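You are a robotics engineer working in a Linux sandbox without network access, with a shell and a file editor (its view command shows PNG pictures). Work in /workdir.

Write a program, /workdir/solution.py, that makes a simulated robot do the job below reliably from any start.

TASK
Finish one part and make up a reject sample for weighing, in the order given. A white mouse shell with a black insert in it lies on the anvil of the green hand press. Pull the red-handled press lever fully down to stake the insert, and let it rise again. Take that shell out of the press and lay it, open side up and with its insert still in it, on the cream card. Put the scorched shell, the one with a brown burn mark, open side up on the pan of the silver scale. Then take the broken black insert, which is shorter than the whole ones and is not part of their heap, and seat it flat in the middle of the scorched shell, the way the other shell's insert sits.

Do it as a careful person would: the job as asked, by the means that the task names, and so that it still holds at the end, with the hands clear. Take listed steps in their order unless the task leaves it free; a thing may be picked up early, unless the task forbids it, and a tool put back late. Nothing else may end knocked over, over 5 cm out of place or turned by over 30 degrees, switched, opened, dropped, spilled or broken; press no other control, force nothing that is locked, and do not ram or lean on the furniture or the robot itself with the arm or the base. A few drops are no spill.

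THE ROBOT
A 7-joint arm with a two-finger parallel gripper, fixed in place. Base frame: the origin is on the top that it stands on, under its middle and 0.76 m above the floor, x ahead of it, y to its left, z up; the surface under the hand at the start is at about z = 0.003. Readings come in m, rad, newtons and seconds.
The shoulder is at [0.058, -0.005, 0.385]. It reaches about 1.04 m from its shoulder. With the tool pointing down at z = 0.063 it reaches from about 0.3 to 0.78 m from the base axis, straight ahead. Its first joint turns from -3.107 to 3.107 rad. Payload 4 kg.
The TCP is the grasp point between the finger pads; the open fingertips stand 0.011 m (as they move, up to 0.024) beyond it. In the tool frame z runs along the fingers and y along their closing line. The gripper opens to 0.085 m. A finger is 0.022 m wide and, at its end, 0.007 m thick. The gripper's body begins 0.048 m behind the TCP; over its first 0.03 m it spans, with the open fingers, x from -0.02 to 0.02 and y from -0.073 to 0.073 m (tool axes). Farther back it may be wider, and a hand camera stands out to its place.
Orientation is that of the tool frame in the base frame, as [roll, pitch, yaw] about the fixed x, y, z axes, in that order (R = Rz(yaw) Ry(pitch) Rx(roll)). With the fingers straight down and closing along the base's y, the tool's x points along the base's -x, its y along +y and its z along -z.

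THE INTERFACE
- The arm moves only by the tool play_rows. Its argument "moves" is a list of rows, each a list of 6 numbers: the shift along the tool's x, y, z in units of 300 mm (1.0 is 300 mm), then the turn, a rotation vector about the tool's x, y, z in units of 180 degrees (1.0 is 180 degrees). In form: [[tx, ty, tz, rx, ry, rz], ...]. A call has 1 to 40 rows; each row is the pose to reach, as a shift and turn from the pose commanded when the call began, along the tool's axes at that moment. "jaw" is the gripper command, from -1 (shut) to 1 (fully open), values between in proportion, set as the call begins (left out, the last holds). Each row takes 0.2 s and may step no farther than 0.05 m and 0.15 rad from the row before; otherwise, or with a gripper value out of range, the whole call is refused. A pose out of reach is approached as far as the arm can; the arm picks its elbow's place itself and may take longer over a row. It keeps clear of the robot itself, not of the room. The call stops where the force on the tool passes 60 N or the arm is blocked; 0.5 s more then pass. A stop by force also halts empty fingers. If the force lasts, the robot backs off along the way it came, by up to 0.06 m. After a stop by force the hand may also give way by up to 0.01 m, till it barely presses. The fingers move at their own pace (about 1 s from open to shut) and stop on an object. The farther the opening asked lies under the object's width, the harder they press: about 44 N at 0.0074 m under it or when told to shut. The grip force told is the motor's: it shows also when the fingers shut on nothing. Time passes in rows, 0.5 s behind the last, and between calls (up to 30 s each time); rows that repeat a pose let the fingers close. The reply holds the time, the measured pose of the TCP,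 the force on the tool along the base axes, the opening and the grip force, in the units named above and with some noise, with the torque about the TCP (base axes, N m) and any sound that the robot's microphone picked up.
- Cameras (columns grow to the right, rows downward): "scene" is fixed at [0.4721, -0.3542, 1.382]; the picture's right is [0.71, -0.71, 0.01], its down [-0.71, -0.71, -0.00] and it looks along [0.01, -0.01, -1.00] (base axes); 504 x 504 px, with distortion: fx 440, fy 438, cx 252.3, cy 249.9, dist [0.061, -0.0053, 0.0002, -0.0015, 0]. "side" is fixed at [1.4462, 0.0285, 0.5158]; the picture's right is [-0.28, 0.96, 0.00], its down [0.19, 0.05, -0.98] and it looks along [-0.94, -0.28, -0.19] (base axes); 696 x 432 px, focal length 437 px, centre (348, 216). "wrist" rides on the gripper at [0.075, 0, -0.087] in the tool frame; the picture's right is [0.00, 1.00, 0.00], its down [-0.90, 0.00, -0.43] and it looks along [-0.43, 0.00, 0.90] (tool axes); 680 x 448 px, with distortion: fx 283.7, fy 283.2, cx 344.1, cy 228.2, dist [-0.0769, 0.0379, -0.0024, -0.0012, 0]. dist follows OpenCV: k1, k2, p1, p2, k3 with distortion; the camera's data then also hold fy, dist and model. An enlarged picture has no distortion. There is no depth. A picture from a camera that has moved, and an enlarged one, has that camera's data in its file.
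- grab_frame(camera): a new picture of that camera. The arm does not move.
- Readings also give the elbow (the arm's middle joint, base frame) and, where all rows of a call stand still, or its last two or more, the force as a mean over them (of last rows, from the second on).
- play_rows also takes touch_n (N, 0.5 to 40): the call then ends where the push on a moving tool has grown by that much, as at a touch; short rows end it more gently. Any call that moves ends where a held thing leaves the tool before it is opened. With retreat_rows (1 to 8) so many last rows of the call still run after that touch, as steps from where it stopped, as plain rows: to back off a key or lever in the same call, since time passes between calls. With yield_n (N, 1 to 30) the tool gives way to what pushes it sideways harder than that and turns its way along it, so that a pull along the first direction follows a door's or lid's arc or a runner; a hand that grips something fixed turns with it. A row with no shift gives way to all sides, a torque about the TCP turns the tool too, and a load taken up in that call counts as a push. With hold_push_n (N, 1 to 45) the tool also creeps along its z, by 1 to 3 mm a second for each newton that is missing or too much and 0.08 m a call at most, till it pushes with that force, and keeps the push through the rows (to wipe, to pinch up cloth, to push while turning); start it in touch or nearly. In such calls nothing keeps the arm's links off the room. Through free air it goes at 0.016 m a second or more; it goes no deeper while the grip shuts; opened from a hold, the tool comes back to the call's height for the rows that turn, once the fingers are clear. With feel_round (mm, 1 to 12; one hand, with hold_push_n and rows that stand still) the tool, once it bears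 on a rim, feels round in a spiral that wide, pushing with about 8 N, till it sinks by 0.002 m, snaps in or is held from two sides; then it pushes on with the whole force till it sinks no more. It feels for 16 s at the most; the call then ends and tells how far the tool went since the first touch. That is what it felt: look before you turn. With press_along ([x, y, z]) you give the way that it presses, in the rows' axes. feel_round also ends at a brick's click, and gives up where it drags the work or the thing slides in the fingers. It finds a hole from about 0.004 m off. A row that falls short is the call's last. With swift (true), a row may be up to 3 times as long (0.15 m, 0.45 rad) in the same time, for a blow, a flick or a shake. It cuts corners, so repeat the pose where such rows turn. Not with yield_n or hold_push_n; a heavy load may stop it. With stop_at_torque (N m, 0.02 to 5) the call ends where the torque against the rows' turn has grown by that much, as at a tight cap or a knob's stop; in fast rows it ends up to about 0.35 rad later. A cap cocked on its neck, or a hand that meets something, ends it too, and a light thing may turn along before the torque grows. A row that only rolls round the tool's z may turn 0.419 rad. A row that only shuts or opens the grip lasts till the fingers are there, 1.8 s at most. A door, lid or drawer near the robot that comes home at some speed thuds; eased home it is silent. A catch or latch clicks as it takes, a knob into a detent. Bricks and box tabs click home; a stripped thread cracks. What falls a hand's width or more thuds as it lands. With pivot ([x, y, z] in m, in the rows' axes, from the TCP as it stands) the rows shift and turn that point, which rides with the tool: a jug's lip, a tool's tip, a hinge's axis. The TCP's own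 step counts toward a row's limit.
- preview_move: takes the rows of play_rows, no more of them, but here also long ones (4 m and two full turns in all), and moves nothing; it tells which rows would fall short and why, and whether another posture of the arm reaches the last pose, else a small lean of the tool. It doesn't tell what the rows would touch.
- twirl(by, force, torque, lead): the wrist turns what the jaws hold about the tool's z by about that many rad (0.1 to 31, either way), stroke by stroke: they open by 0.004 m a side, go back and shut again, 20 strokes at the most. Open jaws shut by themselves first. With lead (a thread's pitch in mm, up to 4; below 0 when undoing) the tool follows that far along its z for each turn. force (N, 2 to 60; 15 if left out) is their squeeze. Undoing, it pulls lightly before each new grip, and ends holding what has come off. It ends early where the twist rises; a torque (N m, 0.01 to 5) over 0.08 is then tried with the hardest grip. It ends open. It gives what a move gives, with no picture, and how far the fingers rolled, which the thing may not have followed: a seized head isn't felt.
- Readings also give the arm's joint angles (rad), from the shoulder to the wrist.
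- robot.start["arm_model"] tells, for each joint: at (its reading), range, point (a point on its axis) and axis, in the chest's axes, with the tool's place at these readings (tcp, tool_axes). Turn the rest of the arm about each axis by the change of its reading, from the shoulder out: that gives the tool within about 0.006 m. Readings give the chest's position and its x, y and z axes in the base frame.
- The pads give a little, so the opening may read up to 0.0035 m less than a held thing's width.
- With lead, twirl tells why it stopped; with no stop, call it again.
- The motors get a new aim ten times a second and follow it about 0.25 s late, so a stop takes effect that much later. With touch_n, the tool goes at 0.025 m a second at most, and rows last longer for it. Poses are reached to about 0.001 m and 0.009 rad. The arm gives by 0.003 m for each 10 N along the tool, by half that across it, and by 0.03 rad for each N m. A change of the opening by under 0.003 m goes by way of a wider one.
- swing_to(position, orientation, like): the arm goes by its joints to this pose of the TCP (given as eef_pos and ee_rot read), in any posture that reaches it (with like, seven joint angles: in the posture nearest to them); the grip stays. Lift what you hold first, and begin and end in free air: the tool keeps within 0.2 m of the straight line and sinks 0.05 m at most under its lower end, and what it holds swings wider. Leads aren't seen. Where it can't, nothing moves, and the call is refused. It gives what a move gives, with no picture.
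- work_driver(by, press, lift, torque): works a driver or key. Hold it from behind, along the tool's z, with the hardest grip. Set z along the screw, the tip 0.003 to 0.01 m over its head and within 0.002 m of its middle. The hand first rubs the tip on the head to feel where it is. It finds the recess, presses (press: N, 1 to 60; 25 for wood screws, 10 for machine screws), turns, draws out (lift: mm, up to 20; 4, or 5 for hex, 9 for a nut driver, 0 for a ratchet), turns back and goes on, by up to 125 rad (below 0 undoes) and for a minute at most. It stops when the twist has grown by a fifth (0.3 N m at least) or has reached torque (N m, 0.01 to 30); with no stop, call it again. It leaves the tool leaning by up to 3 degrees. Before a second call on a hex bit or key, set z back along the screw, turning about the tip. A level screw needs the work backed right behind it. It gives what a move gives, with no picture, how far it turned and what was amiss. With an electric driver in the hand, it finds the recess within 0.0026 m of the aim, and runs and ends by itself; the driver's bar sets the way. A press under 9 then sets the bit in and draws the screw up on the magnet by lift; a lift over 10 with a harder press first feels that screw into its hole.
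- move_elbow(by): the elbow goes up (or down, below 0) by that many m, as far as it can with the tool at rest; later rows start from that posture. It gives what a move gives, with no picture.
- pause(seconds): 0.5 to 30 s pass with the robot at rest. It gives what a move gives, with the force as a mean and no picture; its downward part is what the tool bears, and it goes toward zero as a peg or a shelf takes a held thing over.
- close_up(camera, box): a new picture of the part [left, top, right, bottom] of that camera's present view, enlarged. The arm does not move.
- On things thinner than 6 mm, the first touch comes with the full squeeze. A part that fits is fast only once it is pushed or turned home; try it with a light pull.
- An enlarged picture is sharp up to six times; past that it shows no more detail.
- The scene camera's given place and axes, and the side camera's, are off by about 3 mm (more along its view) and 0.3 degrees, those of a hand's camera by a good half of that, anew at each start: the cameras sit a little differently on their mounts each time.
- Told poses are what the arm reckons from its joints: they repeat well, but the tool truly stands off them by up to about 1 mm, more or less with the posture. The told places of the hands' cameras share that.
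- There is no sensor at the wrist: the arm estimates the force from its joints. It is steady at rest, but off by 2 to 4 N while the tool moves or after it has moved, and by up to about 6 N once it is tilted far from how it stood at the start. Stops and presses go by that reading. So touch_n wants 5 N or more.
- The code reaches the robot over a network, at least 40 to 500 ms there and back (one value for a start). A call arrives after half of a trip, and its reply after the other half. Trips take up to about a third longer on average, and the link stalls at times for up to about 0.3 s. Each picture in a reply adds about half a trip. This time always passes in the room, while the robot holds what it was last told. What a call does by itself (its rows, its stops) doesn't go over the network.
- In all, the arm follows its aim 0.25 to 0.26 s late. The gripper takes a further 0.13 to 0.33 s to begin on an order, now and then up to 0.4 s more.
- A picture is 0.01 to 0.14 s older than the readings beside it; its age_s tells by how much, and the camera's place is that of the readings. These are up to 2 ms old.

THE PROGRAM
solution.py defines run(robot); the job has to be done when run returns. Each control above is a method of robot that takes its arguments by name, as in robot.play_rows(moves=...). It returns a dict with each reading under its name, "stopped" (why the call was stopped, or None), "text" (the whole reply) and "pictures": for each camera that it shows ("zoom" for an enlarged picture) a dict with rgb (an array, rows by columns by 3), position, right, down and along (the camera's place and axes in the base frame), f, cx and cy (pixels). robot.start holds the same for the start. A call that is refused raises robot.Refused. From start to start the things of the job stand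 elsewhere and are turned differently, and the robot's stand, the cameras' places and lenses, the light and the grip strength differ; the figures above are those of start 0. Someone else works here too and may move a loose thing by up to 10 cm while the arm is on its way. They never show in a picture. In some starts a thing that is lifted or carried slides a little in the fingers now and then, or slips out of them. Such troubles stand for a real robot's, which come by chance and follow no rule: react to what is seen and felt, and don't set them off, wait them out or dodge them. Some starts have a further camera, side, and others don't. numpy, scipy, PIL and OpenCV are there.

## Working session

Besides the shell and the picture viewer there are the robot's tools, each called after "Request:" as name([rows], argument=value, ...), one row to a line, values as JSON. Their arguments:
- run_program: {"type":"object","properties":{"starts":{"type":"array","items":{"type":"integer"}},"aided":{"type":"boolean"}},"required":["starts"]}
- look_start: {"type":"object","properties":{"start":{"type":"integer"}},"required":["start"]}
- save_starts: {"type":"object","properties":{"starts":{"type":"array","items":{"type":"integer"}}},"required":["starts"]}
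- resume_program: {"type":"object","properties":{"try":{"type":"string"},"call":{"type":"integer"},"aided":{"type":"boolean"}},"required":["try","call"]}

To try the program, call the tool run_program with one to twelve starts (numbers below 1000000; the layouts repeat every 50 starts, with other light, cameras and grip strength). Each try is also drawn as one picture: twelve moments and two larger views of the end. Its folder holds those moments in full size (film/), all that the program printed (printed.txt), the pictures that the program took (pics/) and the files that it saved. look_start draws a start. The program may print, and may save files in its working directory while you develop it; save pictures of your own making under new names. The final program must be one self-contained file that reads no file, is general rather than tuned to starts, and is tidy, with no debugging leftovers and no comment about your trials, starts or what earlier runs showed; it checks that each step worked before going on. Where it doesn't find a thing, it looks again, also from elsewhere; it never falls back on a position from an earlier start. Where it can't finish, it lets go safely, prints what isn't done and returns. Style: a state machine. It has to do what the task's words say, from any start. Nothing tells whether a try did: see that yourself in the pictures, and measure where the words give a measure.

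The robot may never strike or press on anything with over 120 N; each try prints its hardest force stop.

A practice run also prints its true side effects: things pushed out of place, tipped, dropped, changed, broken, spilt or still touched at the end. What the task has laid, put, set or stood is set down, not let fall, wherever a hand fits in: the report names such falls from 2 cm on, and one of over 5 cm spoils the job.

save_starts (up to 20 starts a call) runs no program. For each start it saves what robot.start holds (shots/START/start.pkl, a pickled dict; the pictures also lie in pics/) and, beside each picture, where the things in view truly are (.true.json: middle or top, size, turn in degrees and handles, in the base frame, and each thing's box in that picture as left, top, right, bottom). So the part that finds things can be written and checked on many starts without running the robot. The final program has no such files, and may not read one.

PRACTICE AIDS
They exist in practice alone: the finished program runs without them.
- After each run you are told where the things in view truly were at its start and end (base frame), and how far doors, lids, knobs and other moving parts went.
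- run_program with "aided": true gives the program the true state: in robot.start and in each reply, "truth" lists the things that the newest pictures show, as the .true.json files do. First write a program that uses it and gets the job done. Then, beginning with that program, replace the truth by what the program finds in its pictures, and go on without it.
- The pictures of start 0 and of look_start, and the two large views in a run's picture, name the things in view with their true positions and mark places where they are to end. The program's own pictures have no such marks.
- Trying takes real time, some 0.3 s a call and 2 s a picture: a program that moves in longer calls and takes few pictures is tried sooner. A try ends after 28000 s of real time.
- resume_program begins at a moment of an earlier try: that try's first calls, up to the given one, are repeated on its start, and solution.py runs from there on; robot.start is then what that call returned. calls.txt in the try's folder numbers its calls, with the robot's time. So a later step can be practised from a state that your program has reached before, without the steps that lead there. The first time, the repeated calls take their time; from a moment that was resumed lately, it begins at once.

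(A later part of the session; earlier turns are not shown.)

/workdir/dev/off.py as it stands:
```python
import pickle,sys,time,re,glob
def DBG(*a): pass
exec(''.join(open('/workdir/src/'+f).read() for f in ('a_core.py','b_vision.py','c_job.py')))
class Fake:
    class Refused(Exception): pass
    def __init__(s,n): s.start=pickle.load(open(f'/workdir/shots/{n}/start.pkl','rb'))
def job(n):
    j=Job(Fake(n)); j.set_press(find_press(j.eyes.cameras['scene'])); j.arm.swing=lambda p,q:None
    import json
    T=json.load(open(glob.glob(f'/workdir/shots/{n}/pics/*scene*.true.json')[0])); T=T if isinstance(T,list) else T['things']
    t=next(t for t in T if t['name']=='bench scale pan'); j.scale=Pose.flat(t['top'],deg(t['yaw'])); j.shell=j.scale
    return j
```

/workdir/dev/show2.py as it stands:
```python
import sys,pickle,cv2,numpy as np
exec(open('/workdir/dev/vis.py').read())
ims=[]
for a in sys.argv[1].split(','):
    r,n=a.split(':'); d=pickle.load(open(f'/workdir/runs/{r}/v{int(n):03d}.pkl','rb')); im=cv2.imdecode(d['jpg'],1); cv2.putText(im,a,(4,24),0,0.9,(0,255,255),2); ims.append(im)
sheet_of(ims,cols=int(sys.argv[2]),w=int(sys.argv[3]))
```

```bash
cd /workdir; sed -n '/== find_insert/,/!! find_insert/p' runs/037_start11/log.txt | grep -v "TRUE seat" | awk 'NR<=60' | grep -vE "sightings.*-> \[\]$" | cut -c1-170
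```

```text
 218 == find_insert
 220         TRUE tilted mouse shell [0.511 0.424 0.018] 57 0
 220         TRUE tilted scorched mouse shell [0.371 0.563 0.035] -135 0
 220         TRUE insert <154.3 552.7 2.0 y6.0 t0.0> 0 tool <-84.7 -147.4 92.5 y39.8 t0.1>
 222         TRUE tilted mouse shell [0.511 0.424 0.018] 57 0
 222         TRUE tilted scorched mouse shell [0.371 0.563 0.035] -135 0
 222         TRUE insert <154.3 552.7 2.0 y6.0 t0.0> 0 tool <-84.7 -147.4 92.5 y39.8 t0.1>
 222      spot view36 WHOLEp [[0.4564 <331.5 580.8 21.0 y-37.5 t0.0>]]
 222      spot view36 WHOLEp [[0.4507 <331.5 580.7 21.0 y-37.5 t0.0>]]
 222    sightings view36 broken insert [0.2275, 0.7061, 0.021] 0.15 -> [(0.57 <325.0 589.1 21.0 y135.0 t0.0> BROKENp) (0.54 <335.4 590.4 21.0 y-105.0 t0.0> OVERTURNEDp)]
 226         TRUE tilted mouse shell [0.511 0.424 0.018] 57 0
 226         TRUE tilted scorched mouse shell [0.371 0.563 0.035] -135 0
 226         TRUE insert <154.3 552.7 2.0 y6.0 t0.0> 0 tool <-84.7 -147.4 92.5 y39.8 t0.1>
 226      spot view37 WHOLEp [[0.3796 <345.6 524.4 21.0 y-22.5 t0.0>]]
 226      spot view37 WHOLEp [[0.3752 <345.4 523.8 21.0 y-22.5 t0.0>]]
 226    sightings view37 broken insert [0.2275, 0.4261, 0.021] 0.15 -> [(0.58 <339.3 526.2 21.0 y127.5 t0.0> BROKENp) (0.56 <338.0 527.5 21.0 y-45.0 t0.0> OVERTURNEDp)]
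 230         TRUE tilted mouse shell [0.511 0.424 0.018] 57 0
 230         TRUE tilted scorched mouse shell [0.371 0.563 0.035] -135 0
 230         TRUE insert <154.3 552.7 2.0 y6.0 t0.0> 0 tool <-84.7 -147.4 92.5 y39.8 t0.1>
 234         TRUE tilted mouse shell [0.511 0.424 0.018] 57 0
 234         TRUE tilted scorched mouse shell [0.371 0.563 0.035] -135 0
 234         TRUE insert <154.3 552.7 2.0 y6.0 t0.0> 0 tool <-84.7 -147.4 92.5 y39.8 t0.1>
 234    sightings view39 broken insert [0.5075, 0.7061, 0.021] 0.15 -> [(0.49 <442.5 733.4 0.0 y127.5 t0.0> BROKENg)]
 238         TRUE tilted mouse shell [0.511 0.424 0.018] 57 0
 238         TRUE tilted scorched mouse shell [0.371 0.563 0.035] -135 0
 238         TRUE insert <154.3 552.7 2.0 y6.0 t0.0> 0 tool <-84.7 -147.4 92.5 y39.8 t0.1>
 241         TRUE tilted mouse shell [0.511 0.424 0.018] 57 0
 241         TRUE tilted scorched mouse shell [0.371 0.563 0.035] -135 0
 241         TRUE insert <154.3 552.7 2.0 y6.0 t0.0> 0 tool <-84.7 -147.4 92.5 y39.8 t0.1>
 245         TRUE tilted mouse shell [0.511 0.424 0.018] 57 0
 245         TRUE tilted scorched mouse shell [0.371 0.563 0.035] -135 0
 245         TRUE insert <154.3 552.7 2.0 y6.0 t0.0> 0 tool <-84.7 -147.4 92.5 y39.8 t0.1>
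 249         TRUE tilted mouse shell [0.511 0.424 0.018] 57 0
 249         TRUE tilted scorched mouse shell [0.371 0.563 0.035] -135 0
 249         TRUE insert <154.3 552.7 2.0 y6.0 t0.0> 0 tool <-84.7 -147.4 92.5 y39.8 t0.1>
 249    sightings view43 broken insert [0.2275, 0.1461, 0.021] 0.15 -> [(0.50 <81.9 191.6 0.0 y97.5 t0.0> BROKENg)]
 253         TRUE tilted mouse shell [0.511 0.424 0.018] 57 0
 253         TRUE tilted scorched mouse shell [0.371 0.563 0.035] -135 0
 253         TRUE insert <154.3 552.7 2.0 y6.0 t0.0> 0 tool <-84.7 -147.4 92.5 y39.8 t0.1>
 257         TRUE tilted mouse shell [0.511 0.424 0.018] 57 0
 257         TRUE tilted scorched mouse shell [0.371 0.563 0.035] -135 0
 257         TRUE insert <154.3 552.7 2.0 y6.0 t0.0> 0 tool <-84.7 -147.4 92.5 y39.8 t0.1>
 257    sightings view45 broken insert [-0.0525, 0.1461, 0.021] 0.15 -> [(0.50 <82.7 191.6 0.0 y97.5 t0.0> BROKENg) (0.48 <6.0 238.4 0.0 y-120.0 t0.0> BROKENg) (0.48 <6.0
 262         TRUE tilted mouse shell [0.511 0.424 0.018] 57 0
 262         TRUE tilted scorched mouse shell [0.371 0.563 0.035] -135 0
 262         TRUE insert <154.3 552.7 2.0 y6.0 t0.0> 0 tool <-84.7 -147.4 92.5 y39.8 t0.1>
 266         TRUE tilted mouse shell [0.511 0.424 0.018] 57 0
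 266         TRUE tilted scorched mouse shell [0.371 0.563 0.035] -135 0
 266         TRUE insert <154.3 552.7 2.0 y6.0 t0.0> 0 tool <-84.7 -147.4 92.5 y39.8 t0.1>
 270         TRUE tilted mouse shell [0.511 0.424 0.018] 57 0
 270         TRUE tilted scorched mouse shell [0.371 0.563 0.035] -135 0
 270         TRUE insert <154.3 552.7 2.0 y6.0 t0.0> 0 tool <-84.7 -147.4 92.5 y39.8 t0.1>
```

```bash
cd /workdir && awk '$1>=145 && $1<=255' runs/037_start15/log.txt | grep -vE "TRUE insert|TRUE tilted mouse|SCALE|scale" | cut -c1-170 | head -70
```

```text
 147      swing <579.8 -115.1 157.7 y-145.0 t20.0> [-0.3, 0.75, -0.36, 1.79, -2.17, -0.64, -0.14]
 149      move 1 <597.4 -140.4 73.1 y-145.0 t20.0> at <597.1 -140.2 72.1 y-145.2 t20.1> op 0.0184 0 F [1 0.6 -0.5]  
 150         TRUE seat <678.0 -144.0 2.0 y-141.0 t0.0>
 150      spot view20 BURN_MARK [[0.3273 <629.0 -146.0 0.0 y-99.0 t0.0>]]
 150    still_there scorched shell <626.0 -188.3 0.0 y-139.0 t0.0> -> False
 150 !! weigh_shell: the scorched shell has moved
 150 == stand_clear
 153      move 1 <597.3 -140.3 72.8 y-145.1 t20.0> at <597.2 -140.2 72.2 y-145.2 t20.1> op 0.0264 0 F [0.7 -0.7 -1.4]  
 154      move 1 <585.5 -123.4 129.0 y-145.1 t20.0> at <585.1 -123.4 129.4 y-145.2 t20.2> op 0.0264 0.1 F [-1.1 1 -1.9]  
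 156      move 1 <579.5 -115.0 157.3 y-145.1 t20.1> at <579.7 -114.4 157.0 y-145.2 t19.8> op 0.0852 0.1 F [-0.7 0.8 2.3]  
 156 == check_shell
 161      swing <505.7 -317.6 225.4 y-32.1 t25.5> [-0.39, 0.54, 0.35, 1.93, -0.75, 0.32, 0.77]
 162         TRUE tilted scorched mouse shell [0.678 -0.144 0.014] -141 0
 162         TRUE seat <678.0 -144.0 2.0 y-141.0 t0.0>
 164         TRUE tilted scorched mouse shell [0.678 -0.144 0.014] -141 0
 164         TRUE seat <678.0 -144.0 2.0 y-141.0 t0.0>
 168      swing <596.2 -178.7 123.5 y-16.7 t25.5> [0.02, 0.83, 0.52, 1.93, -1.62, 0.37, 1.52]
 169         TRUE tilted scorched mouse shell [0.678 -0.144 0.014] -141 0
 169         TRUE seat <678.0 -144.0 2.0 y-141.0 t0.0>
 169    sightings view23 scorched shell [0.6251, -0.1874, 0.0] 0.13 -> [(0.88 <679.1 -145.4 0.0 y-142.5 t0.0> SCORCHEDg) (0.79 <676.1 -145.4 3.0 y-142.5 t0.0> SCORCHEDd)]
 171      swing <649.6 -139.1 123.5 y-12.1 t25.5> [0.12, 0.88, 0.56, 1.79, -1.42, 0.4, 1.26]
 173         TRUE tilted scorched mouse shell [0.678 -0.144 0.014] -141 0
 173         TRUE seat <678.0 -144.0 2.0 y-141.0 t0.0>
 173    sightings view24 scorched shell [0.6791, -0.1454, 0.0] 0.13 -> [(0.88 <679.1 -145.4 0.0 y-142.5 t0.0> SCORCHEDg) (0.79 <679.1 -145.4 3.0 y-142.5 t0.0> SCORCHEDd)]
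 175         TRUE tilted scorched mouse shell [0.678 -0.144 0.014] -141 0
 175         TRUE seat <678.0 -144.0 2.0 y-141.0 t0.0>
 175    sightings view25 scorched shell [0.6791, -0.1454, 0.0] 0.012 -> [(0.88 <679.1 -145.4 0.0 y-142.5 t0.0> SCORCHEDg) (0.79 <679.1 -145.4 3.0 y-142.5 t0.0> SCORCHEDd)
 175    fit [view25] SCORCHEDg <679.1 -145.4 0.0 y-142.5 t0.0> 0.0036 -> [<679.0 -144.7 0.0 y-141.2 t0.0> 0.9831]
 175    fit [view25] SCORCHEDd <679.1 -145.4 3.0 y-142.5 t0.0> 0.0036 -> [<679.0 -144.7 3.0 y-140.8 t0.0> 0.8051]
 175 == weigh_shell
 183      swing <635.6 -69.9 157.7 y32.8 t20.0> [0.07, 0.8, 0.06, 1.59, 0.45, 0.62, 0.19]
 185      move 1 <652.3 -95.8 73.1 y32.8 t20.0> at <651.3 -96.0 72.9 y32.8 t19.8> op 0.018 0.1 F [-1.7 1.3 -1.5]  
 186         TRUE tilted scorched mouse shell [0.678 -0.144 0.014] -141 0
 186         TRUE seat <678.0 -144.0 2.0 y-141.0 t0.0>
 186      spot view26 BURN_MARK [[0.7049 <685.6 -143.3 0.0 y-151.2 t0.0>]]
 186    still_there scorched shell <679.0 -144.7 0.0 y-141.2 t0.0> -> True
 189      move 1 <659.7 -107.3 35.6 y32.8 t20.0> at <656.8 -104.2 46.2 y32.8 t19.8> op 0.018 0.1 F [-1 -0.9 -1.4] stopped in row 4: the force on the tool changed by 
 189 !! weigh_shell: the fingers met something
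 189 == stand_clear
 191      move 1 <656.8 -104.2 46.2 y32.8 t19.8> at <656.7 -104.2 46.1 y32.8 t19.8> op 0.026 0.1 F [0.5 -0.2 -3]  
 192      move 1 <645.8 -87.1 102.6 y32.8 t19.8> at <646.3 -86.8 102.3 y32.8 t19.8> op 0.026 0 F [-2.1 0.1 -1.9]  
 194      move 1 <640.4 -78.5 130.8 y32.8 t19.8> at <640.9 -77.3 130.9 y32.6 t20.0> op 0.0852 0.2 F [-1.3 1.2 -1.8]  
 194 == check_shell
 198      swing <505.7 -317.6 225.4 y-32.1 t25.5> [-0.39, 0.55, 0.36, 1.93, -0.75, 0.33, 0.76]
 200         TRUE tilted scorched mouse shell [0.678 -0.144 0.014] -141 0
 200         TRUE seat <678.0 -144.0 2.0 y-141.0 t0.0>
 201         TRUE tilted scorched mouse shell [0.678 -0.144 0.014] -141 0
 201         TRUE seat <678.0 -144.0 2.0 y-141.0 t0.0>
 205      swing <649.6 -139.1 123.5 y-12.1 t25.5> [0.12, 0.88, 0.55, 1.78, -1.39, 0.4, 1.23]
 206         TRUE tilted scorched mouse shell [0.678 -0.144 0.014] -141 0
 206         TRUE seat <678.0 -144.0 2.0 y-141.0 t0.0>
 206    sightings view29 scorched shell [0.6791, -0.1454, 0.0] 0.13 -> [(0.88 <679.1 -145.4 0.0 y-142.5 t0.0> SCORCHEDg) (0.79 <679.1 -145.4 3.0 y-142.5 t0.0> SCORCHEDd)]
 208         TRUE tilted scorched mouse shell [0.678 -0.144 0.014] -141 0
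 208         TRUE seat <678.0 -144.0 2.0 y-141.0 t0.0>
 208    sightings view30 scorched shell [0.6791, -0.1454, 0.0] 0.012 -> [(0.88 <679.1 -145.4 0.0 y-142.5 t0.0> SCORCHEDg) (0.79 <679.1 -145.4 3.0 y-142.5 t0.0> SCORCHEDd)
 208    fit [view30] SCORCHEDg <679.1 -145.4 0.0 y-142.5 t0.0> 0.0036 -> [<678.7 -144.9 0.0 y-141.1 t0.0> 0.9831]
 208    fit [view30] SCORCHEDd <679.1 -145.4 3.0 y-142.5 t0.0> 0.0036 -> [<678.7 -144.8 3.0 y-141.1 t0.0> 0.8051]
 208 == weigh_shell
 217      swing <553.5 -148.6 146.3 y-99.1 t30.0> [-0.71, 0.75, -0.49, 2.13, -0.79, -0.28, -0.49]
 219      move 1 <598.0 -155.7 68.4 y-99.1 t30.0> at <597.6 -156.7 67.9 y-99.3 t29.9> op 0.0176 0 F [-1.4 0.2 -0.5]  
 220         TRUE tilted scorched mouse shell [0.678 -0.144 0.014] -141 0
 220         TRUE seat <678.0 -144.0 2.0 y-141.0 t0.0>
 220      spot view31 BURN_MARK [[0.6743 <681.1 -162.3 0.0 y178.9 t0.0>]]
 220    still_there scorched shell <678.7 -144.9 0.0 y-141.1 t0.0> -> False
 220 !! weigh_shell: the scorched shell has moved
 220 == stand_clear
 222      move 1 <597.8 -156.0 68.2 y-99.2 t30.0> at <597.6 -156.6 67.9 y-99.3 t29.9> op 0.0256 0 F [-1.8 -0.7 -1.8]  
 224      move 1 <568.2 -151.3 120.1 y-99.2 t29.9> at <568.1 -151.1 120.1 y-99.3 t29.9> op 0.0256 0 F [-2.2 3.3 1.1]  
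 226      move 1 <553.4 -148.8 146.1 y-99.2 t29.9> at <553.3 -148.8 146.2 y-99.3 t30.0> op 0.0852 0.1 F [0 1 -0.6]  
 226 == check_shell
```

```bash
cd /workdir && awk '$1>=219 && $1<=300' runs/037_start19/log.txt | grep -vE "TRUE tilted mouse|SCALE|fit.*(BROKEN|OVERT)" | cut -c1-170 | head -60
```

```text
 219 !! seat_insert: TEST DROP i 26 []
 219 == stand_clear
 221      move 1 <515.0 -278.6 77.8 y-45.0 t0.1> at <515.0 -278.6 77.7 y-44.9 t0.1> op 0.0417 0.1 F [0.9 2 0.8]  
 222      move 1 <515.1 -278.6 137.8 y-44.9 t0.1> at <515.1 -277.9 138.0 y-45.0 t0.1> op 0.0417 0 F [0.8 1.4 0]  
 224      move 1 <515.1 -278.4 167.8 y-45.0 t0.1> at <515.3 -278.9 167.8 y-44.9 t0.1> op 0.0851 0.1 F [2.4 0 0.2]  
 224 == check_insert
 225      swing <485.5 -287.6 94.0 y-45.0 t0.0> [-0.64, 0.88, -0.07, 1.61, 0.09, 0.65, -0.26]
 226         TRUE tilted scorched mouse shell [0.495 -0.299 0.035] -45 0
 226         TRUE insert <504.2 -300.9 29.0 y-70.0 t0.0> 16 tool <22.2 -4.5 64.8 y24.9 t0.0>
 226         TRUE seat <495.0 -299.0 23.0 y-45.0 t0.0>
 226      spot view37 BURN_MARK [[0.7135 <496.1 -302.5 21.0 y-45.0 t0.0>]]
 226    still_there scorched shell <496.1 -298.2 21.0 y-45.0 t0.0> -> True
 228         TRUE tilted scorched mouse shell [0.495 -0.299 0.035] -45 0
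 228         TRUE insert <504.2 -300.9 29.0 y-70.0 t0.0> 16 tool <22.2 -4.5 64.7 y24.9 t0.0>
 228         TRUE seat <495.0 -299.0 23.0 y-45.0 t0.0>
 229      move 1 <443.1 -245.2 94.0 y-45.0 t0.0> at <443.3 -244.3 94.8 y-45.1 t0.2> op 0.0851 0.2 F [2.2 1.3 0.4]  
 230         TRUE tilted scorched mouse shell [0.495 -0.299 0.035] -45 0
 230         TRUE insert <504.2 -300.9 29.0 y-70.0 t0.0> 16 tool <82.8 -3.1 65.4 y24.9 t0.0>
 230         TRUE seat <495.0 -299.0 23.0 y-45.0 t0.0>
 230 inside 0.9718 True <8.9 4.9 3.2 y-25.5 t17.8>
 230 == tip_out
 235      swing <548.8 -121.1 210.2 y-12.4 t25.5> [-0.72, 0.6, -0.65, 2.05, 1.25, 0.36, -1.13]
 236         TRUE tilted scorched mouse shell [0.495 -0.299 0.035] -45 0
 236         TRUE insert <504.2 -300.9 29.0 y-70.0 t0.0> 16 tool <-82.5 184.5 161.9 y60.2 t25.4>
 236         TRUE seat <495.0 -299.0 23.0 y-45.0 t0.0>
 245      swing <385.6 -287.9 173.5 y-82.0 t25.0> [-1.61, 0.8, -0.9, 2.1, 0.7, 0.33, -1.13]
 246      move 1 <423.2 -282.6 91.9 y-82.0 t25.0> at <423.6 -282.4 91.7 y-82.2 t25.1> op 0.0179 0 F [1.9 -0.8 0.4]  
 248         TRUE tilted scorched mouse shell [0.495 -0.299 0.035] -45 0
 248         TRUE insert <504.2 -300.9 29.0 y-70.0 t0.0> 16 tool <29.0 -43.3 89.8 y-11.0 t25.1>
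 248         TRUE seat <495.0 -299.0 23.0 y-45.0 t0.0>
 248      spot view41 BURN_MARK [[0.64 <496.1 -298.2 21.0 y-55.0 t0.0>]]
 248    still_there scorched shell <496.1 -298.2 21.0 y-45.0 t0.0> -> True
 250      move 1 <440.0 -280.3 55.7 y-82.0 t25.0> at <439.9 -279.5 55.6 y-82.1 t25.1> op 0.0179 0 F [1.6 -0.5 0.7]  
 252      move 1 <440.0 -280.1 55.7 y-82.0 t25.0> at <439.9 -279.6 55.7 y-82.1 t25.1> op 0.0025 38.8 F [1.5 -0.6 0.8]  
 254      move 9 <438.2 -279.8 63.7 y-82.0 t25.0> at <493.0 -156.2 67.4 y-106.9 t25.0> op 0 35.6 F [1.6 -1.5 2.1] stopped in row 10: the held thing left the tool; t 
 254 !! tip_out: it slipped out of the fingers
 254 == stand_clear
 256      move 1 <493.0 -156.2 67.4 y-106.9 t25.0> at <493.1 -156.5 67.4 y-106.8 t25.0> op 0.0081 0.1 F [1.9 -0.4 1.3]  
 258      move 1 <468.8 -149.0 121.8 y-106.9 t25.0> at <468.2 -149.4 121.9 y-106.9 t25.1> op 0.0081 0.2 F [3.5 -0.9 2.7]  
 259      move 1 <456.4 -145.5 149.0 y-106.9 t25.0> at <456.4 -145.9 148.7 y-106.8 t25.0> op 0.0837 0 F [0.5 -0.8 0.3]  
 259 == check_shell
 266      swing <470.6 -283.2 225.4 y-31.0 t25.5> [-0.25, 0.48, 0.51, 2.09, 2.07, -0.32, -2.05]
 267         TRUE tilted scorched mouse shell [0.518 -0.26 0.035] -70 0
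 267         TRUE insert <524.6 -265.3 29.0 y-94.0 t0.0> 15 tool <-52.2 -43.5 193.0 y65.3 t25.7>
 267         TRUE seat <518.0 -260.0 23.0 y-70.0 t0.0>
 268         TRUE tilted scorched mouse shell [0.518 -0.26 0.035] -70 0
 268         TRUE insert <524.6 -265.3 29.0 y-94.0 t0.0> 15 tool <-52.2 -43.5 193.0 y65.3 t25.7>
 268         TRUE seat <518.0 -260.0 23.0 y-70.0 t0.0>
 272      swing <507.8 -186.1 123.5 y-20.1 t25.5> [-0.07, 0.74, 0.48, 2.2, 1.02, -0.39, -1.05]
 273         TRUE tilted scorched mouse shell [0.518 -0.26 0.035] -70 0
 273         TRUE insert <524.6 -265.3 29.0 y-94.0 t0.0> 15 tool <-3.0 68.4 103.4 y75.4 t25.7>
 273         TRUE seat <518.0 -260.0 23.0 y-70.0 t0.0>
 273    sightings view44 scorched shell [0.5362, -0.1965, 0.0] 0.13 -> []
 276      swing <470.2 -282.7 150.2 y-31.0 t25.5> [-0.14, 0.73, 0.7, 2.14, 1.37, -0.48, -1.41]
 277         TRUE tilted scorched mouse shell [0.518 -0.26 0.035] -70 0
 277         TRUE insert <524.6 -265.3 29.0 y-94.0 t0.0> 15 tool <-18.2 -43.0 125.5 y65.2 t25.4>
 277         TRUE seat <518.0 -260.0 23.0 y-70.0 t0.0>
 277      spot view45 GROUNDLESS [[0.5974 <517.1 -259.2 21.0 y-67.5 t0.0>]]
 277      spot view45 GROUNDLESS [[0.5942 <510.7 -255.9 33.6 y-71.3 t33.0>]]
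 279      swing <507.8 -186.1 123.5 y-20.1 t25.5> [-0.07, 0.74, 0.48, 2.19, 1.02, -0.37, -1.06]
```

```bash
cd /workdir && awk '$1>=270 && $1<=316' runs/037_start11/log.txt | grep -vE "TRUE" | cut -c1-200 | tail -22; awk '$1>=277 && $1<=390' runs/037_start19/log.txt | grep -E "sightings.*scorched" | cut -c1-130 | awk '{print $1,$3,$6,$7,$9,$10,$11,$12}' | head -12; python3 dev/show2.py 037_start11:35,037_start11:37,037_start15:26,037_start15:31,037_start19:44,037_start19:45 3 560
```

```text
 296      swing <323.0 500.8 108.1 y57.2 t25.5> [0.78, 0.89, -0.5, 1.9, 1.72, 0.39, -1.66]
 299      spot view54 WHOLEp [[0.4117 <356.0 521.3 21.0 y7.5 t0.0>]]
 299      spot view54 WHOLEp [[0.3389 <368.2 431.8 21.0 y-142.5 t0.0>]]
 299      spot view54 WHOLEp [[0.4101 <327.6 549.6 21.0 y67.5 t0.0>]]
 299    sightings view54 broken insert [0.3393, 0.5262, 0.021] 0.13 -> [(0.54 <326.3 549.6 21.0 y-90.0 t0.0> OVERTURNEDp) (0.53 <364.0 519.7 21.0 y-30.0 t0.0> BROKENp) (0.53 <373.1 444.3 21.0 y97.5 t0
 299    fit [view54] OVERTURNEDp <326.3 549.6 21.0 y-90.0 t0.0> 0.00156 -> [<326.2 548.4 21.0 y-86.8 t0.0> 0.4331]
 299    fit [view54] BROKENp <364.0 519.7 21.0 y-30.0 t0.0> 0.00156 -> [<363.4 520.4 21.0 y-31.7 t0.0> 0.4225]
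 299    fit [view54] BROKENp <373.1 444.3 21.0 y97.5 t0.0> 0.00156 -> [<370.8 444.1 21.0 y88.5 t0.0> 0.1937]
 303      swing <310.5 562.7 108.1 y61.1 t25.5> [0.82, 0.97, -0.57, 1.71, 1.48, 0.46, -1.35]
 306      spot view56 WHOLEp [[0.354 <371.0 501.9 21.0 y-22.5 t0.0>]]
 306      spot view56 WHOLEp [[0.4088 <330.2 534.5 21.0 y-75.0 t0.0>]]
 306    sightings view56 broken insert [0.325, 0.5891, 0.021] 0.13 -> [(0.55 <327.6 546.2 21.0 y-90.0 t0.0> OVERTURNEDp) (0.53 <358.8 500.7 21.0 y-142.5 t0.0> BROKENp) (0.52 <221.0 590.4 0.0 y-82.5 t0
 306    fit [view56] OVERTURNEDp <327.6 546.2 21.0 y-90.0 t0.0> 0.00156 -> [<326.1 546.6 21.0 y-84.6 t0.0> 0.412]
 306    fit [view56] BROKENp <358.8 500.7 21.0 y-142.5 t0.0> 0.00156 -> [<359.4 500.6 21.0 y-139.5 t0.0> 0.2218]
 306    fit [view56] OVERTURNEDg <221.0 590.4 0.0 y-82.5 t0.0> 0.00156 -> [<222.9 589.1 0.0 y-90.2 t0.0> 0.1901]
 306    fit [view56] BROKENg <218.4 591.7 0.0 y97.5 t0.0> 0.00156 -> [<223.5 592.7 0.0 y73.1 t0.0> 0.1479]
 312 !! find_insert: the swing was refused: it found no way there; nothing moved
 312 == stand_clear
 314      move 1 <63.9 590.9 348.0 y86.9 t28.0> at <64.2 590.8 347.5 y86.9 t27.9> op 0.0851 0 F [0 -0.4 1.9]  
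 315      move 1 <44.6 570.4 400.8 y86.9 t28.0> at <45.3 570.1 400.8 y86.9 t28.0> op 0.0851 0.1 F [0.3 -1.4 1.5]  
 316      move 1 <35.2 560.1 427.3 y86.9 t28.0> at <35.0 560.0 426.7 y86.9 t28.0> op 0.0851 0 F [0.6 0.9 2.8]  
 316 == check_insert
280 view46 [0.5362, -0.1965, 0.13 -> [(0.67 <518.2
284 view47 [0.5182, -0.2565, 0.13 -> [] 
285 view48 [0.5362, -0.1965, 0.6 -> [] 
297 view49 [0.5362, -0.1965, 0.6 -> [(0.76 <512.2
309 view50 [0.5122, -0.2535, 0.13 -> [] 
311 view51 [0.5362, -0.1965, 0.6 -> [] 
323 view52 [0.5362, -0.1965, 0.6 -> [(0.76 <512.2
334 view53 [0.5122, -0.2535, 0.13 -> [] 
336 view54 [0.5362, -0.1965, 0.6 -> [] 
348 view55 [0.5362, -0.1965, 0.6 -> [(0.76 <512.2
359 view56 [0.5122, -0.2535, 0.13 -> [] 
361 view57 [0.5362, -0.1965, 0.6 -> [] 
```

View /tmp/a.png

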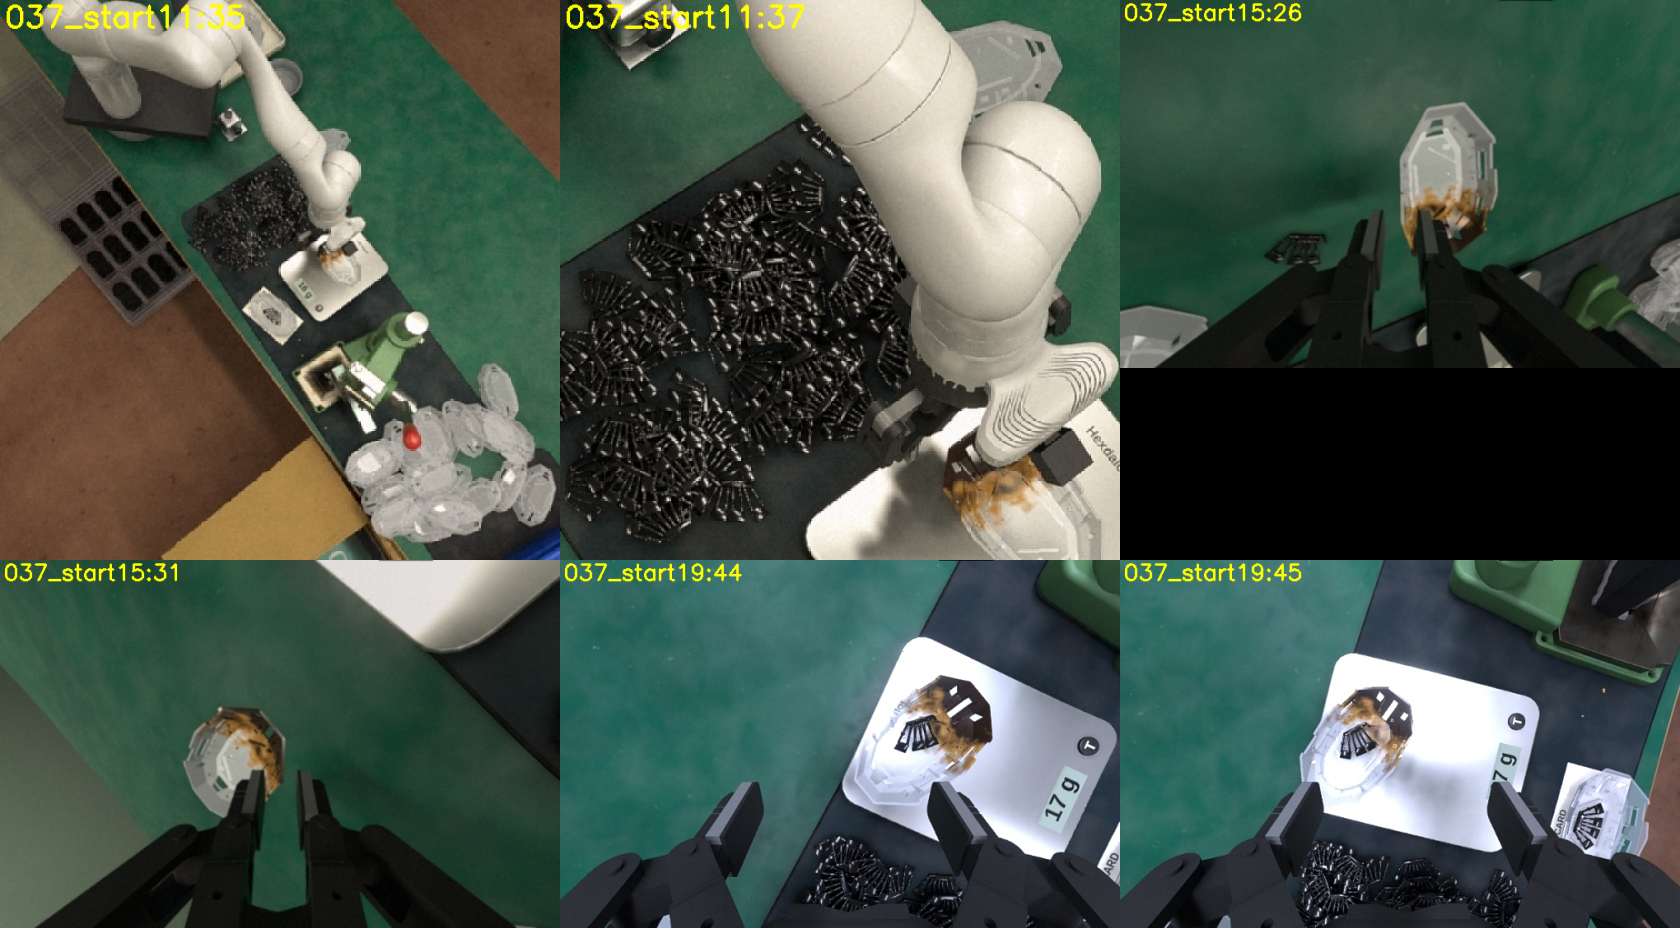

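```bash
cd /workdir && for s in 13 14 16 17 18; do echo "-- $s"; awk '/== tip_out/{f=1} f' runs/037_start$s/log.txt | grep -E "== (tip|turn|fetch|drag|weigh|seat)|!!|move 9|inside|TRUE (insert|tilted sc)" | awk '/TRUE/{k=$3 $4 $5 $6 $7 $8; if(k in seen) next; seen[k]=1; sub(/tool.*/,"")} {print}' | sed 's/  */ /g' | cut -c1-135 | head -24; done; grep -E "^ *189 " runs/037_start15/log.txt | head -1 | cut -c100-250; grep -n "play_rows" runs/037_start15/calls.txt | awk '$0~/ 18[5-9]\./' | cut -c1-200
```

```text
-- 13
 349 == tip_out
 356 TRUE tilted scorched mouse shell [0.493 -0.3 0.035] -45 0
 356 TRUE insert <501.4 -296.5 27.0 y-46.0 t0.0> 8 
 390 move 9 <437.3 -280.2 63.7 y-82.4 t25.0> at <437.3 -281.1 63.7 y-82.5 t25.1> op 0.002 34.4 F [2.5 0.2 -0.4] 
 400 TRUE tilted scorched mouse shell [0.494 -0.297 0.035] -44 0
 400 TRUE insert <560.4 -113.1 2.0 y-105.0 t0.0> 0 
 436 == seat_insert
 458 !! seat_insert: it slipped out of the fingers
 466 TRUE insert <574.9 -179.6 2.0 y-63.0 t0.0> 0 
 486 == seat_insert
 511 TRUE insert <541.5 -247.4 56.0 y-44.0 t0.0> 0 
 517 TRUE insert <493.6 -296.3 37.0 y-43.0 t0.0> 0 
 544 TRUE tilted scorched mouse shell [0.493 -0.296 0.035] -43 0
 544 TRUE insert <492.5 -296.4 25.0 y-44.0 t0.0> 0 
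 548 inside 0.956 True <-0.7 -0.2 -0.3 y-0.5 t0.7>
 562 !! Done.
-- 14
 268 == tip_out
 275 TRUE tilted scorched mouse shell [0.458 -0.266 0.035] 135 0
 275 TRUE insert <458.4 -260.8 27.0 y125.0 t0.0> 6 
 307 move 9 <515.3 -281.6 63.7 y98.4 t25.0> at <514.9 -282.1 64.0 y98.5 t25.0> op 0.0024 14.4 F [-0.6 0.7 -2.1] 
 322 TRUE tilted scorched mouse shell [0.459 -0.264 0.035] 135 0
 322 TRUE insert <529.2 -49.3 2.0 y-97.0 t0.0> 0 
 352 == seat_insert
 376 TRUE insert <508.5 -213.5 57.0 y135.0 t0.0> 2 
 382 TRUE insert <458.5 -263.5 38.0 y135.0 t0.0> 2 
 398 TRUE insert <575.5 -147.5 2.0 y135.0 t0.0> 0 
 414 == seat_insert
 436 TRUE insert <509.5 -213.5 56.0 y135.0 t0.0> 0 
 441 TRUE insert <459.5 -264.5 37.0 y135.0 t0.0> 0 
 460 TRUE insert <459.5 -264.6 25.0 y136.0 t0.0> 0 
 463 inside 0.9701 True <-0.2 -0.1 0.5 y0.6 t1.3>
 477 !! Done.
-- 16
 261 == tip_out
 268 TRUE tilted scorched mouse shell [0.491 -0.3 0.035] 135 0
 268 TRUE insert <517.5 -274.6 51.0 y136.0 t0.0> 11 
 303 move 9 <434.9 -277.9 62.7 y-86.7 t30.0> at <435.6 -278.3 62.8 y-86.9 t30.0> op 0.0024 28.5 F [0.6 1 -2.3] 
 316 TRUE tilted scorched mouse shell [0.494 -0.297 0.035] 137 0
 316 TRUE insert <559.1 -118.4 2.0 y-13.0 t0.0> 0 
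 353 == seat_insert
 380 !! seat_insert: it slipped out of the fingers
 391 TRUE insert <569.6 -166.2 2.0 y66.0 t0.0> 0 
 411 == seat_insert
 440 TRUE insert <543.4 -248.7 56.0 y137.0 t0.0> 1 
 446 TRUE insert <494.4 -297.7 37.0 y137.0 t0.0> 1 
 466 TRUE tilted scorched mouse shell [0.495 -0.297 0.035] 137 0
 466 TRUE insert <494.4 -297.7 25.0 y137.0 t0.0> 0 
 470 inside 0.7077 False <-0.8 0.5 -0.3 y0.8 t4.0>
 470 == tip_out
 500 move 9 <434.8 -280.5 62.7 y-85.2 t30.0> at <477.7 -179.4 66.2 y-105.1 t29.9> op 0 26.2 F [0.3 -1.1 -1.4] stopped in row 8: the hel
 500 !! tip_out: it slipped out of the fingers
 510 TRUE tilted scorched mouse shell [0.512 -0.276 0.035] 112 0
 510 TRUE insert <512.8 -277.1 25.0 y110.0 t0.0> 0 
 523 == weigh_shell
 552 TRUE tilted scorched mouse shell [0.467 -0.326 0.035] 135 0
 552 TRUE insert <466.5 -326.5 25.0 y135.0 t0.0> 0 
 562 == weigh_shell
-- 17
 248 == tip_out
 255 TRUE tilted scorched mouse shell [0.492 -0.298 0.035] 135 0
 255 TRUE insert <496.6 -311.2 28.0 y-149.0 t0.0> 7 
 287 move 9 <434.3 -278.2 62.7 y-87.4 t30.0> at <433.7 -278.5 62.9 y-87.7 t30.1> op 0.0024 25.8 F [0.2 -1.8 0.1] 
 299 TRUE tilted scorched mouse shell [0.494 -0.298 0.035] 134 0
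 299 TRUE insert <549.0 -140.2 2.0 y163.0 t0.0> 180 
 338 == turn_over
 382 TRUE insert <547.5 -148.8 2.0 y-113.0 t0.0> 0 
 399 == seat_insert
 425 TRUE insert <543.6 -249.5 56.0 y134.0 t0.0> 1 
 430 TRUE insert <494.6 -298.5 37.0 y134.0 t0.0> 1 
 450 TRUE tilted scorched mouse shell [0.495 -0.298 0.035] 134 0
 450 TRUE insert <495.5 -298.5 25.0 y135.0 t0.0> 0 
 453 inside 0.9701 True <-0.6 -0.7 0.6 y0.6 t1.6>
 466 !! Done.
-- 18
 298 == tip_out
 305 TRUE tilted scorched mouse shell [0.493 -0.3 0.035] -45 0
 305 TRUE insert <501.7 -305.3 29.0 y-84.0 t0.0> 16 
 337 move 9 <436.8 -280.3 63.7 y-82.4 t25.0> at <436.8 -280.5 63.9 y-82.6 t25.1> op 0.0024 15.5 F [0.5 1.7 0.6] 
 348 TRUE tilted scorched mouse shell [0.495 -0.299 0.035] -46 0
 348 TRUE insert <560.6 -115.3 2.0 y-123.0 t0.0> 0 
 382 == seat_insert
 405 !! seat_insert: it slipped out of the fingers
 412 TRUE insert <564.5 -208.1 2.0 y-30.0 t0.0> 0 
 430 == drag_insert
 457 TRUE insert <608.5 -165.1 2.0 y-29.0 t0.0> 0 
 474 == seat_insert
 495 TRUE insert <543.4 -248.5 56.0 y-46.0 t0.0> 0 
 500 TRUE insert <494.4 -298.5 37.0 y-46.0 t0.0> 1 
 514 TRUE insert <494.4 -298.5 25.0 y-46.0 t0.0> 0 
 518 inside 0.9771 True <-0.2 -0.5 -1.3 y-0.9 t1.4>
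 531 !! Done.
[-1 -0.9 -1.4] stopped in row 4: the force on the tool changed by 
93:93 185.1 s play_rows
96:96 188.9 s play_rows
```

```bash
cd /workdir && awk '$1>=460' runs/037_start16/log.txt | grep -E "== (tip|turn|fetch|drag|weigh|seat)|!!|move (9|3) |inside|TRUE (tilted sc)|fit.*(BROKEN|OVERT)" | awk '/TRUE/{k=$3 $4 $5 $6 $7 $8; if(k in seen) next; seen[k]=1; sub(/tool.*/,"")} {print}' | sed 's/  */ /g' | cut -c1-135 | head -50
```

```text
 466 TRUE tilted scorched mouse shell [0.495 -0.297 0.035] 137 0
 470 fit [view68] BROKENp <494.4 -297.5 23.0 y-50.7 t0.0> 0.00156 -> [<495.0 -297.3 23.0 y-44.6 t0.0> 0.507]
 470 fit [view68] BROKENp <452.8 -292.3 23.0 y-58.2 t0.0> 0.00156 -> [<455.8 -293.1 23.0 y-48.0 t0.0> 0.2887]
 470 fit [view68] OVERTURNEDp <494.4 -297.5 23.0 y136.8 t0.0> 0.00156 -> [<495.4 -297.4 23.0 y137.6 t0.0> 0.7183]
 470 fit [view68] OVERTURNEDp <490.2 -250.7 23.0 y-140.7 t0.0> 0.00156 -> [<490.7 -249.8 23.0 y-135.2 t0.0> 0.3592]
 470 fit [view68 view67] OVERTURNEDp <495.4 -297.4 23.0 y137.6 t0.0> 0.00156 -> [<495.5 -297.5 22.7 y137.5 t4.0> 0.7077]
 470 fit [view68 view67] OVERTURNEDp <495.4 -297.4 26.0 y137.6 t0.0> 0.00156 -> [<495.4 -297.4 22.6 y137.2 t2.3> 0.7077]
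 470 fit [view68 view67] OVERTURNEDp <495.4 -297.4 29.0 y137.6 t0.0> 0.00156 -> [<495.5 -297.5 22.6 y137.4 t2.8> 0.7025]
 470 inside 0.7077 False <-0.8 0.5 -0.3 y0.8 t4.0>
 470 == tip_out
 500 move 9 <434.8 -280.5 62.7 y-85.2 t30.0> at <477.7 -179.4 66.2 y-105.1 t29.9> op 0 26.2 F [0.3 -1.1 -1.4] stopped in row 8: the hel
 500 !! tip_out: it slipped out of the fingers
 510 TRUE tilted scorched mouse shell [0.512 -0.276 0.035] 112 0
 523 == weigh_shell
 538 move 3 <449.4 -264.6 62.7 y-3.0 t30.0> at <449.0 -264.5 62.9 y-3.2 t30.1> op 0.0024 27.7 F [0 0.4 1.5] 
 552 TRUE tilted scorched mouse shell [0.467 -0.326 0.035] 135 0
 562 == weigh_shell
 576 move 3 <434.3 -278.8 62.7 y-87.0 t30.0> at <434.2 -278.8 63.2 y-87.1 t29.8> op 0.0024 28.4 F [-0.1 -0.2 -0.7] 
 588 TRUE tilted scorched mouse shell [0.494 -0.3 0.035] 134 0
 608 fit [view88] BROKENp <494.9 -299.5 23.0 y-47.1 t0.0> 0.00156 -> [<494.8 -299.5 23.0 y-45.9 t0.0> 0.5035]
 608 fit [view88] BROKENp <452.8 -292.4 23.0 y-62.1 t0.0> 0.00156 -> [<455.5 -292.2 23.0 y-61.7 t0.0> 0.3486]
 608 fit [view88] OVERTURNEDp <494.9 -299.5 23.0 y140.4 t0.0> 0.00156 -> [<495.1 -299.5 23.0 y136.0 t0.0> 0.6937]
 608 fit [view88] OVERTURNEDp <487.1 -260.6 23.0 y125.4 t0.0> 0.00156 -> [<484.6 -266.3 23.0 y102.4 t0.0> 0.2993]
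 608 fit [view88 view87] OVERTURNEDp <495.1 -299.5 23.0 y136.0 t0.0> 0.00156 -> [<495.2 -299.4 22.4 y135.6 t2.8> 0.706]
 608 fit [view88 view87] OVERTURNEDp <495.1 -299.5 26.0 y136.0 t0.0> 0.00156 -> [<495.2 -299.5 22.4 y135.6 t3.1> 0.713]
 608 fit [view88 view87] OVERTURNEDp <495.1 -299.5 29.0 y136.0 t0.0> 0.00156 -> [<495.3 -299.4 22.5 y135.5 t3.0> 0.713]
 608 inside 0.713 False <1.1 1.0 -0.6 y2.7 t3.1>
 608 == tip_out
 640 move 9 <435.5 -276.1 62.7 y-89.1 t30.0> at <556.7 -35.8 114.6 y-162.9 t36.4> op 0 26.9 F [0.4 -1.8 0.1] stopped in row 29: the hel
 640 !! tip_out: it slipped out of the fingers
 653 TRUE tilted scorched mouse shell [0.579 -0.04 0.014] 67 0
 662 == weigh_shell
 684 move 3 <517.5 -263.8 64.6 y-39.0 t20.0> at <517.6 -264.0 63.8 y-38.8 t19.9> op 0.0021 27.8 F [1.5 0.7 1.4] 
 695 TRUE tilted scorched mouse shell [0.499 -0.302 0.035] -46 0
 718 fit [view102] BROKENp <500.8 -302.2 23.0 y-45.9 t0.0> 0.00156 -> [<500.7 -302.3 23.0 y-44.9 t0.0> 0.9296]
 718 fit [view102] BROKENp <510.3 -340.1 23.0 y81.6 t0.0> 0.00156 -> [<507.9 -341.8 23.0 y78.9 t0.0> 0.2254]
 718 fit [view102] OVERTURNEDp <494.5 -293.8 23.0 y-60.9 t0.0> 0.00156 -> [<495.1 -293.4 23.0 y-67.1 t0.0> 0.5951]
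 718 fit [view102] OVERTURNEDp <538.3 -312.9 23.0 y-0.9 t0.0> 0.00156 -> [<537.5 -313.2 23.0 y6.3 t0.0> 0.1761]
 718 fit [view102 view101] BROKENp <500.7 -302.3 23.0 y-44.9 t0.0> 0.00156 -> [<500.6 -302.4 22.5 y-45.0 t1.0> 0.9489]
 718 fit [view102 view101] BROKENp <500.7 -302.3 26.0 y-44.9 t0.0> 0.00156 -> [<500.7 -302.3 22.6 y-45.5 t6.3> 0.9507]
 718 fit [view102 view101] BROKENp <500.7 -302.3 29.0 y-44.9 t0.0> 0.00156 -> [<500.6 -302.3 22.3 y-45.4 t5.9> 0.9489]
 718 inside 0.9507 True <1.3 -0.1 -0.4 y0.4 t6.3>
 718 == tip_out
 760 move 9 <439.0 -279.9 63.7 y-82.9 t25.0> at <439.5 -280.2 63.7 y-83.3 t24.8> op 0.0021 27.9 F [-0.4 0 -1.1] 
 796 fit [view111] BROKENp <496.0 -299.9 23.0 y-45.0 t0.0> 0.00156 -> [<495.7 -300.2 23.0 y-43.0 t0.0> 0.9366]
 796 fit [view111] BROKENp <506.1 -337.6 23.0 y82.5 t0.0> 0.00156 -> [<504.0 -334.9 23.0 y74.8 t0.0> 0.2183]
 796 fit [view111] OVERTURNEDp <488.7 -292.5 23.0 y-60.0 t0.0> 0.00156 -> [<489.8 -291.8 23.0 y-66.5 t0.0> 0.6021]
 796 fit [view111] OVERTURNEDp <533.7 -310.0 23.0 y0.0 t0.0> 0.00156 -> [<537.6 -313.3 23.0 y0.7 t0.0> 0.162]
 796 fit [view111 view110] BROKENp <495.7 -300.2 23.0 y-43.0 t0.0> 0.00156 -> [<495.6 -300.2 22.9 y-43.6 t7.2> 0.9384]
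 796 fit [view111 view110] BROKENp <495.7 -300.2 26.0 y-43.0 t0.0> 0.00156 -> [<495.7 -300.3 23.1 y-43.6 t5.5> 0.9507]
```

```bash
cd /workdir && python3 dev/show2.py 037_start16:68,037_start16:67,037_start16:102,037_start16:101 4 420; cat dev/tilttest.py | head -20; cat dev/vis.py | head -30
```

```text
exec(open('/workdir/dev/off.py').read())
def load(run,n):
    d=pickle.load(open(f'/workdir/runs/{run}/v{n:03d}.pkl','rb')); v=View.__new__(View); v.rgb=cv2.imdecode(d['jpg'],1)[...,::-1]; v.colours=tones(v.rgb)
    v.size=np.array(v.colours.shape[1::-1]); v.eye=Pose(*d['eye']); v.focal,v.centre,v.lens=d['focal'],d['centre'],d['lens']; return v
def S(x): return '<%.1f %.1f %.1f y%.1f t%.1f> mid %s'%(*(x.p*1000),np.degrees(x.yaw),np.degrees(np.arccos(min(1,abs(x.R[2,2])))),np.round(x([0,0,0.014])*1000))
def F(x,y,z,a): return Pose.flat(np.array([x,y,z])/1000,deg(a))
if __name__=='__main__':
  for run,ns,flat,true in [('034_start3',(22,24),F(503.7,-543,4,-34.9),'501 -539 32 y-31 t25'),('034_start5',(16,18),F(414.2,-449.6,4,-57.4),'410 -449 25 -57 13'),('034_start12',(17,19),F(480.5,-523.5,4,-63.6),'477 -522 25 -61 13'),
    ('034_start3',(14,16),F(531.9,-579.6,113,-48.8),'530 -578 127 -51 18'),('034_start7',(14,16),F(389.5,-495.6,4,-62.5),'389 -495 18 -63 0'),('034_start10',(27,29),F(538.7,-185,0,160),'541 -187 26 165 28')]:
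    t=time.time(); print(run,S(tilted_shell([load(run,n) for n in ns],flat)),'|',true,'%.1fs'%(time.time()-t))
  for run,n,p in [('034_start6',30,(542,-211)),('034_start4',36,(510,-201)),('034_start7',34,(571,-254)),('034_start10',27,(538,-204)),('034_start9',27,(587,-233)),('034_start4',30,(534,-167))]:
    v=load(run,n); r=spot(v,BURN_MARK,F(*p,10.5,0),0.13,count=2); print(run,[(round(a,2),S(b)) for a,b in r], S(measured([v],BURN_MARK,r[0][1]).pose))
import glob,pickle,time,sys,json
exec(open('/workdir/src/a_core.py').read()); exec(open('/workdir/src/b_vision.py').read())
RUNS=sorted(glob.glob('/workdir/runs/011_*')+glob.glob('/workdir/runs/012_*')+glob.glob('/workdir/runs/016_*'))
def data(tag,runs=None):
    for r in runs or RUNS:
        for f in sorted(glob.glob(f'{r}/[0-9][0-9]_{tag}.pkl')): yield '/'.join(f.split('/')[-2:])[:-4],pickle.load(open(f,'rb'))
def truth(d,name,near=None):
    ts=[t for t in d['truth'] if t['name']==name]
    if not ts: return None
    t=ts[0] if near is None else min(ts,key=lambda t:apart(t['centre'],near))
    P=Pose.flat(t['top'] if 'top' in t else [*t['centre'][:2],t['foot_top_z'][0]],deg(t['yaw'])); P.tilt=t.get('tilt',0)
    if name=='broken button insert': P.p=P([0.0063,0,0])
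    return P
def err(P,T,sym=2*np.pi):
    e=T.inverse()(P.p)*1000; a=(P.yaw-T.yaw+sym/2)%sym-sym/2
    return '%6.1f %6.1f %6.1f°'%(e[0],e[1],np.degrees(a))
def draw(pic,shape,pose,label=''):
    im=pic['rgb'][...,::-1].copy(); v=View(pic)
    for u in v.pixels(pose(shape.points)): cv2.circle(im,(int(u[0]*16),int(u[1]*16)),20,(0,0,255),-1,cv2.LINE_AA,4)
    cv2.putText(im,label,(4,18),0,0.6,(0,255,255),2); return im
def sheet_of(ims,out='/tmp/a.png',cols=4,w=500):
    ims=[cv2.resize(im,(w,int(im.shape[0]*w/im.shape[1])),interpolation=cv2.INTER_AREA) for im in ims]; rows=[]
    for i in range(0,len(ims),cols):
        r=ims[i:i+cols]; h=max(x.shape[0] for x in r)
        rows.append(np.hstack([cv2.copyMakeBorder(x,0,h-x.shape[0],0,0,0) for x in r]+[np.zeros((h,w,3),np.uint8)]*(cols-len(r))))
    cv2.imwrite(out,np.vstack(rows))
```

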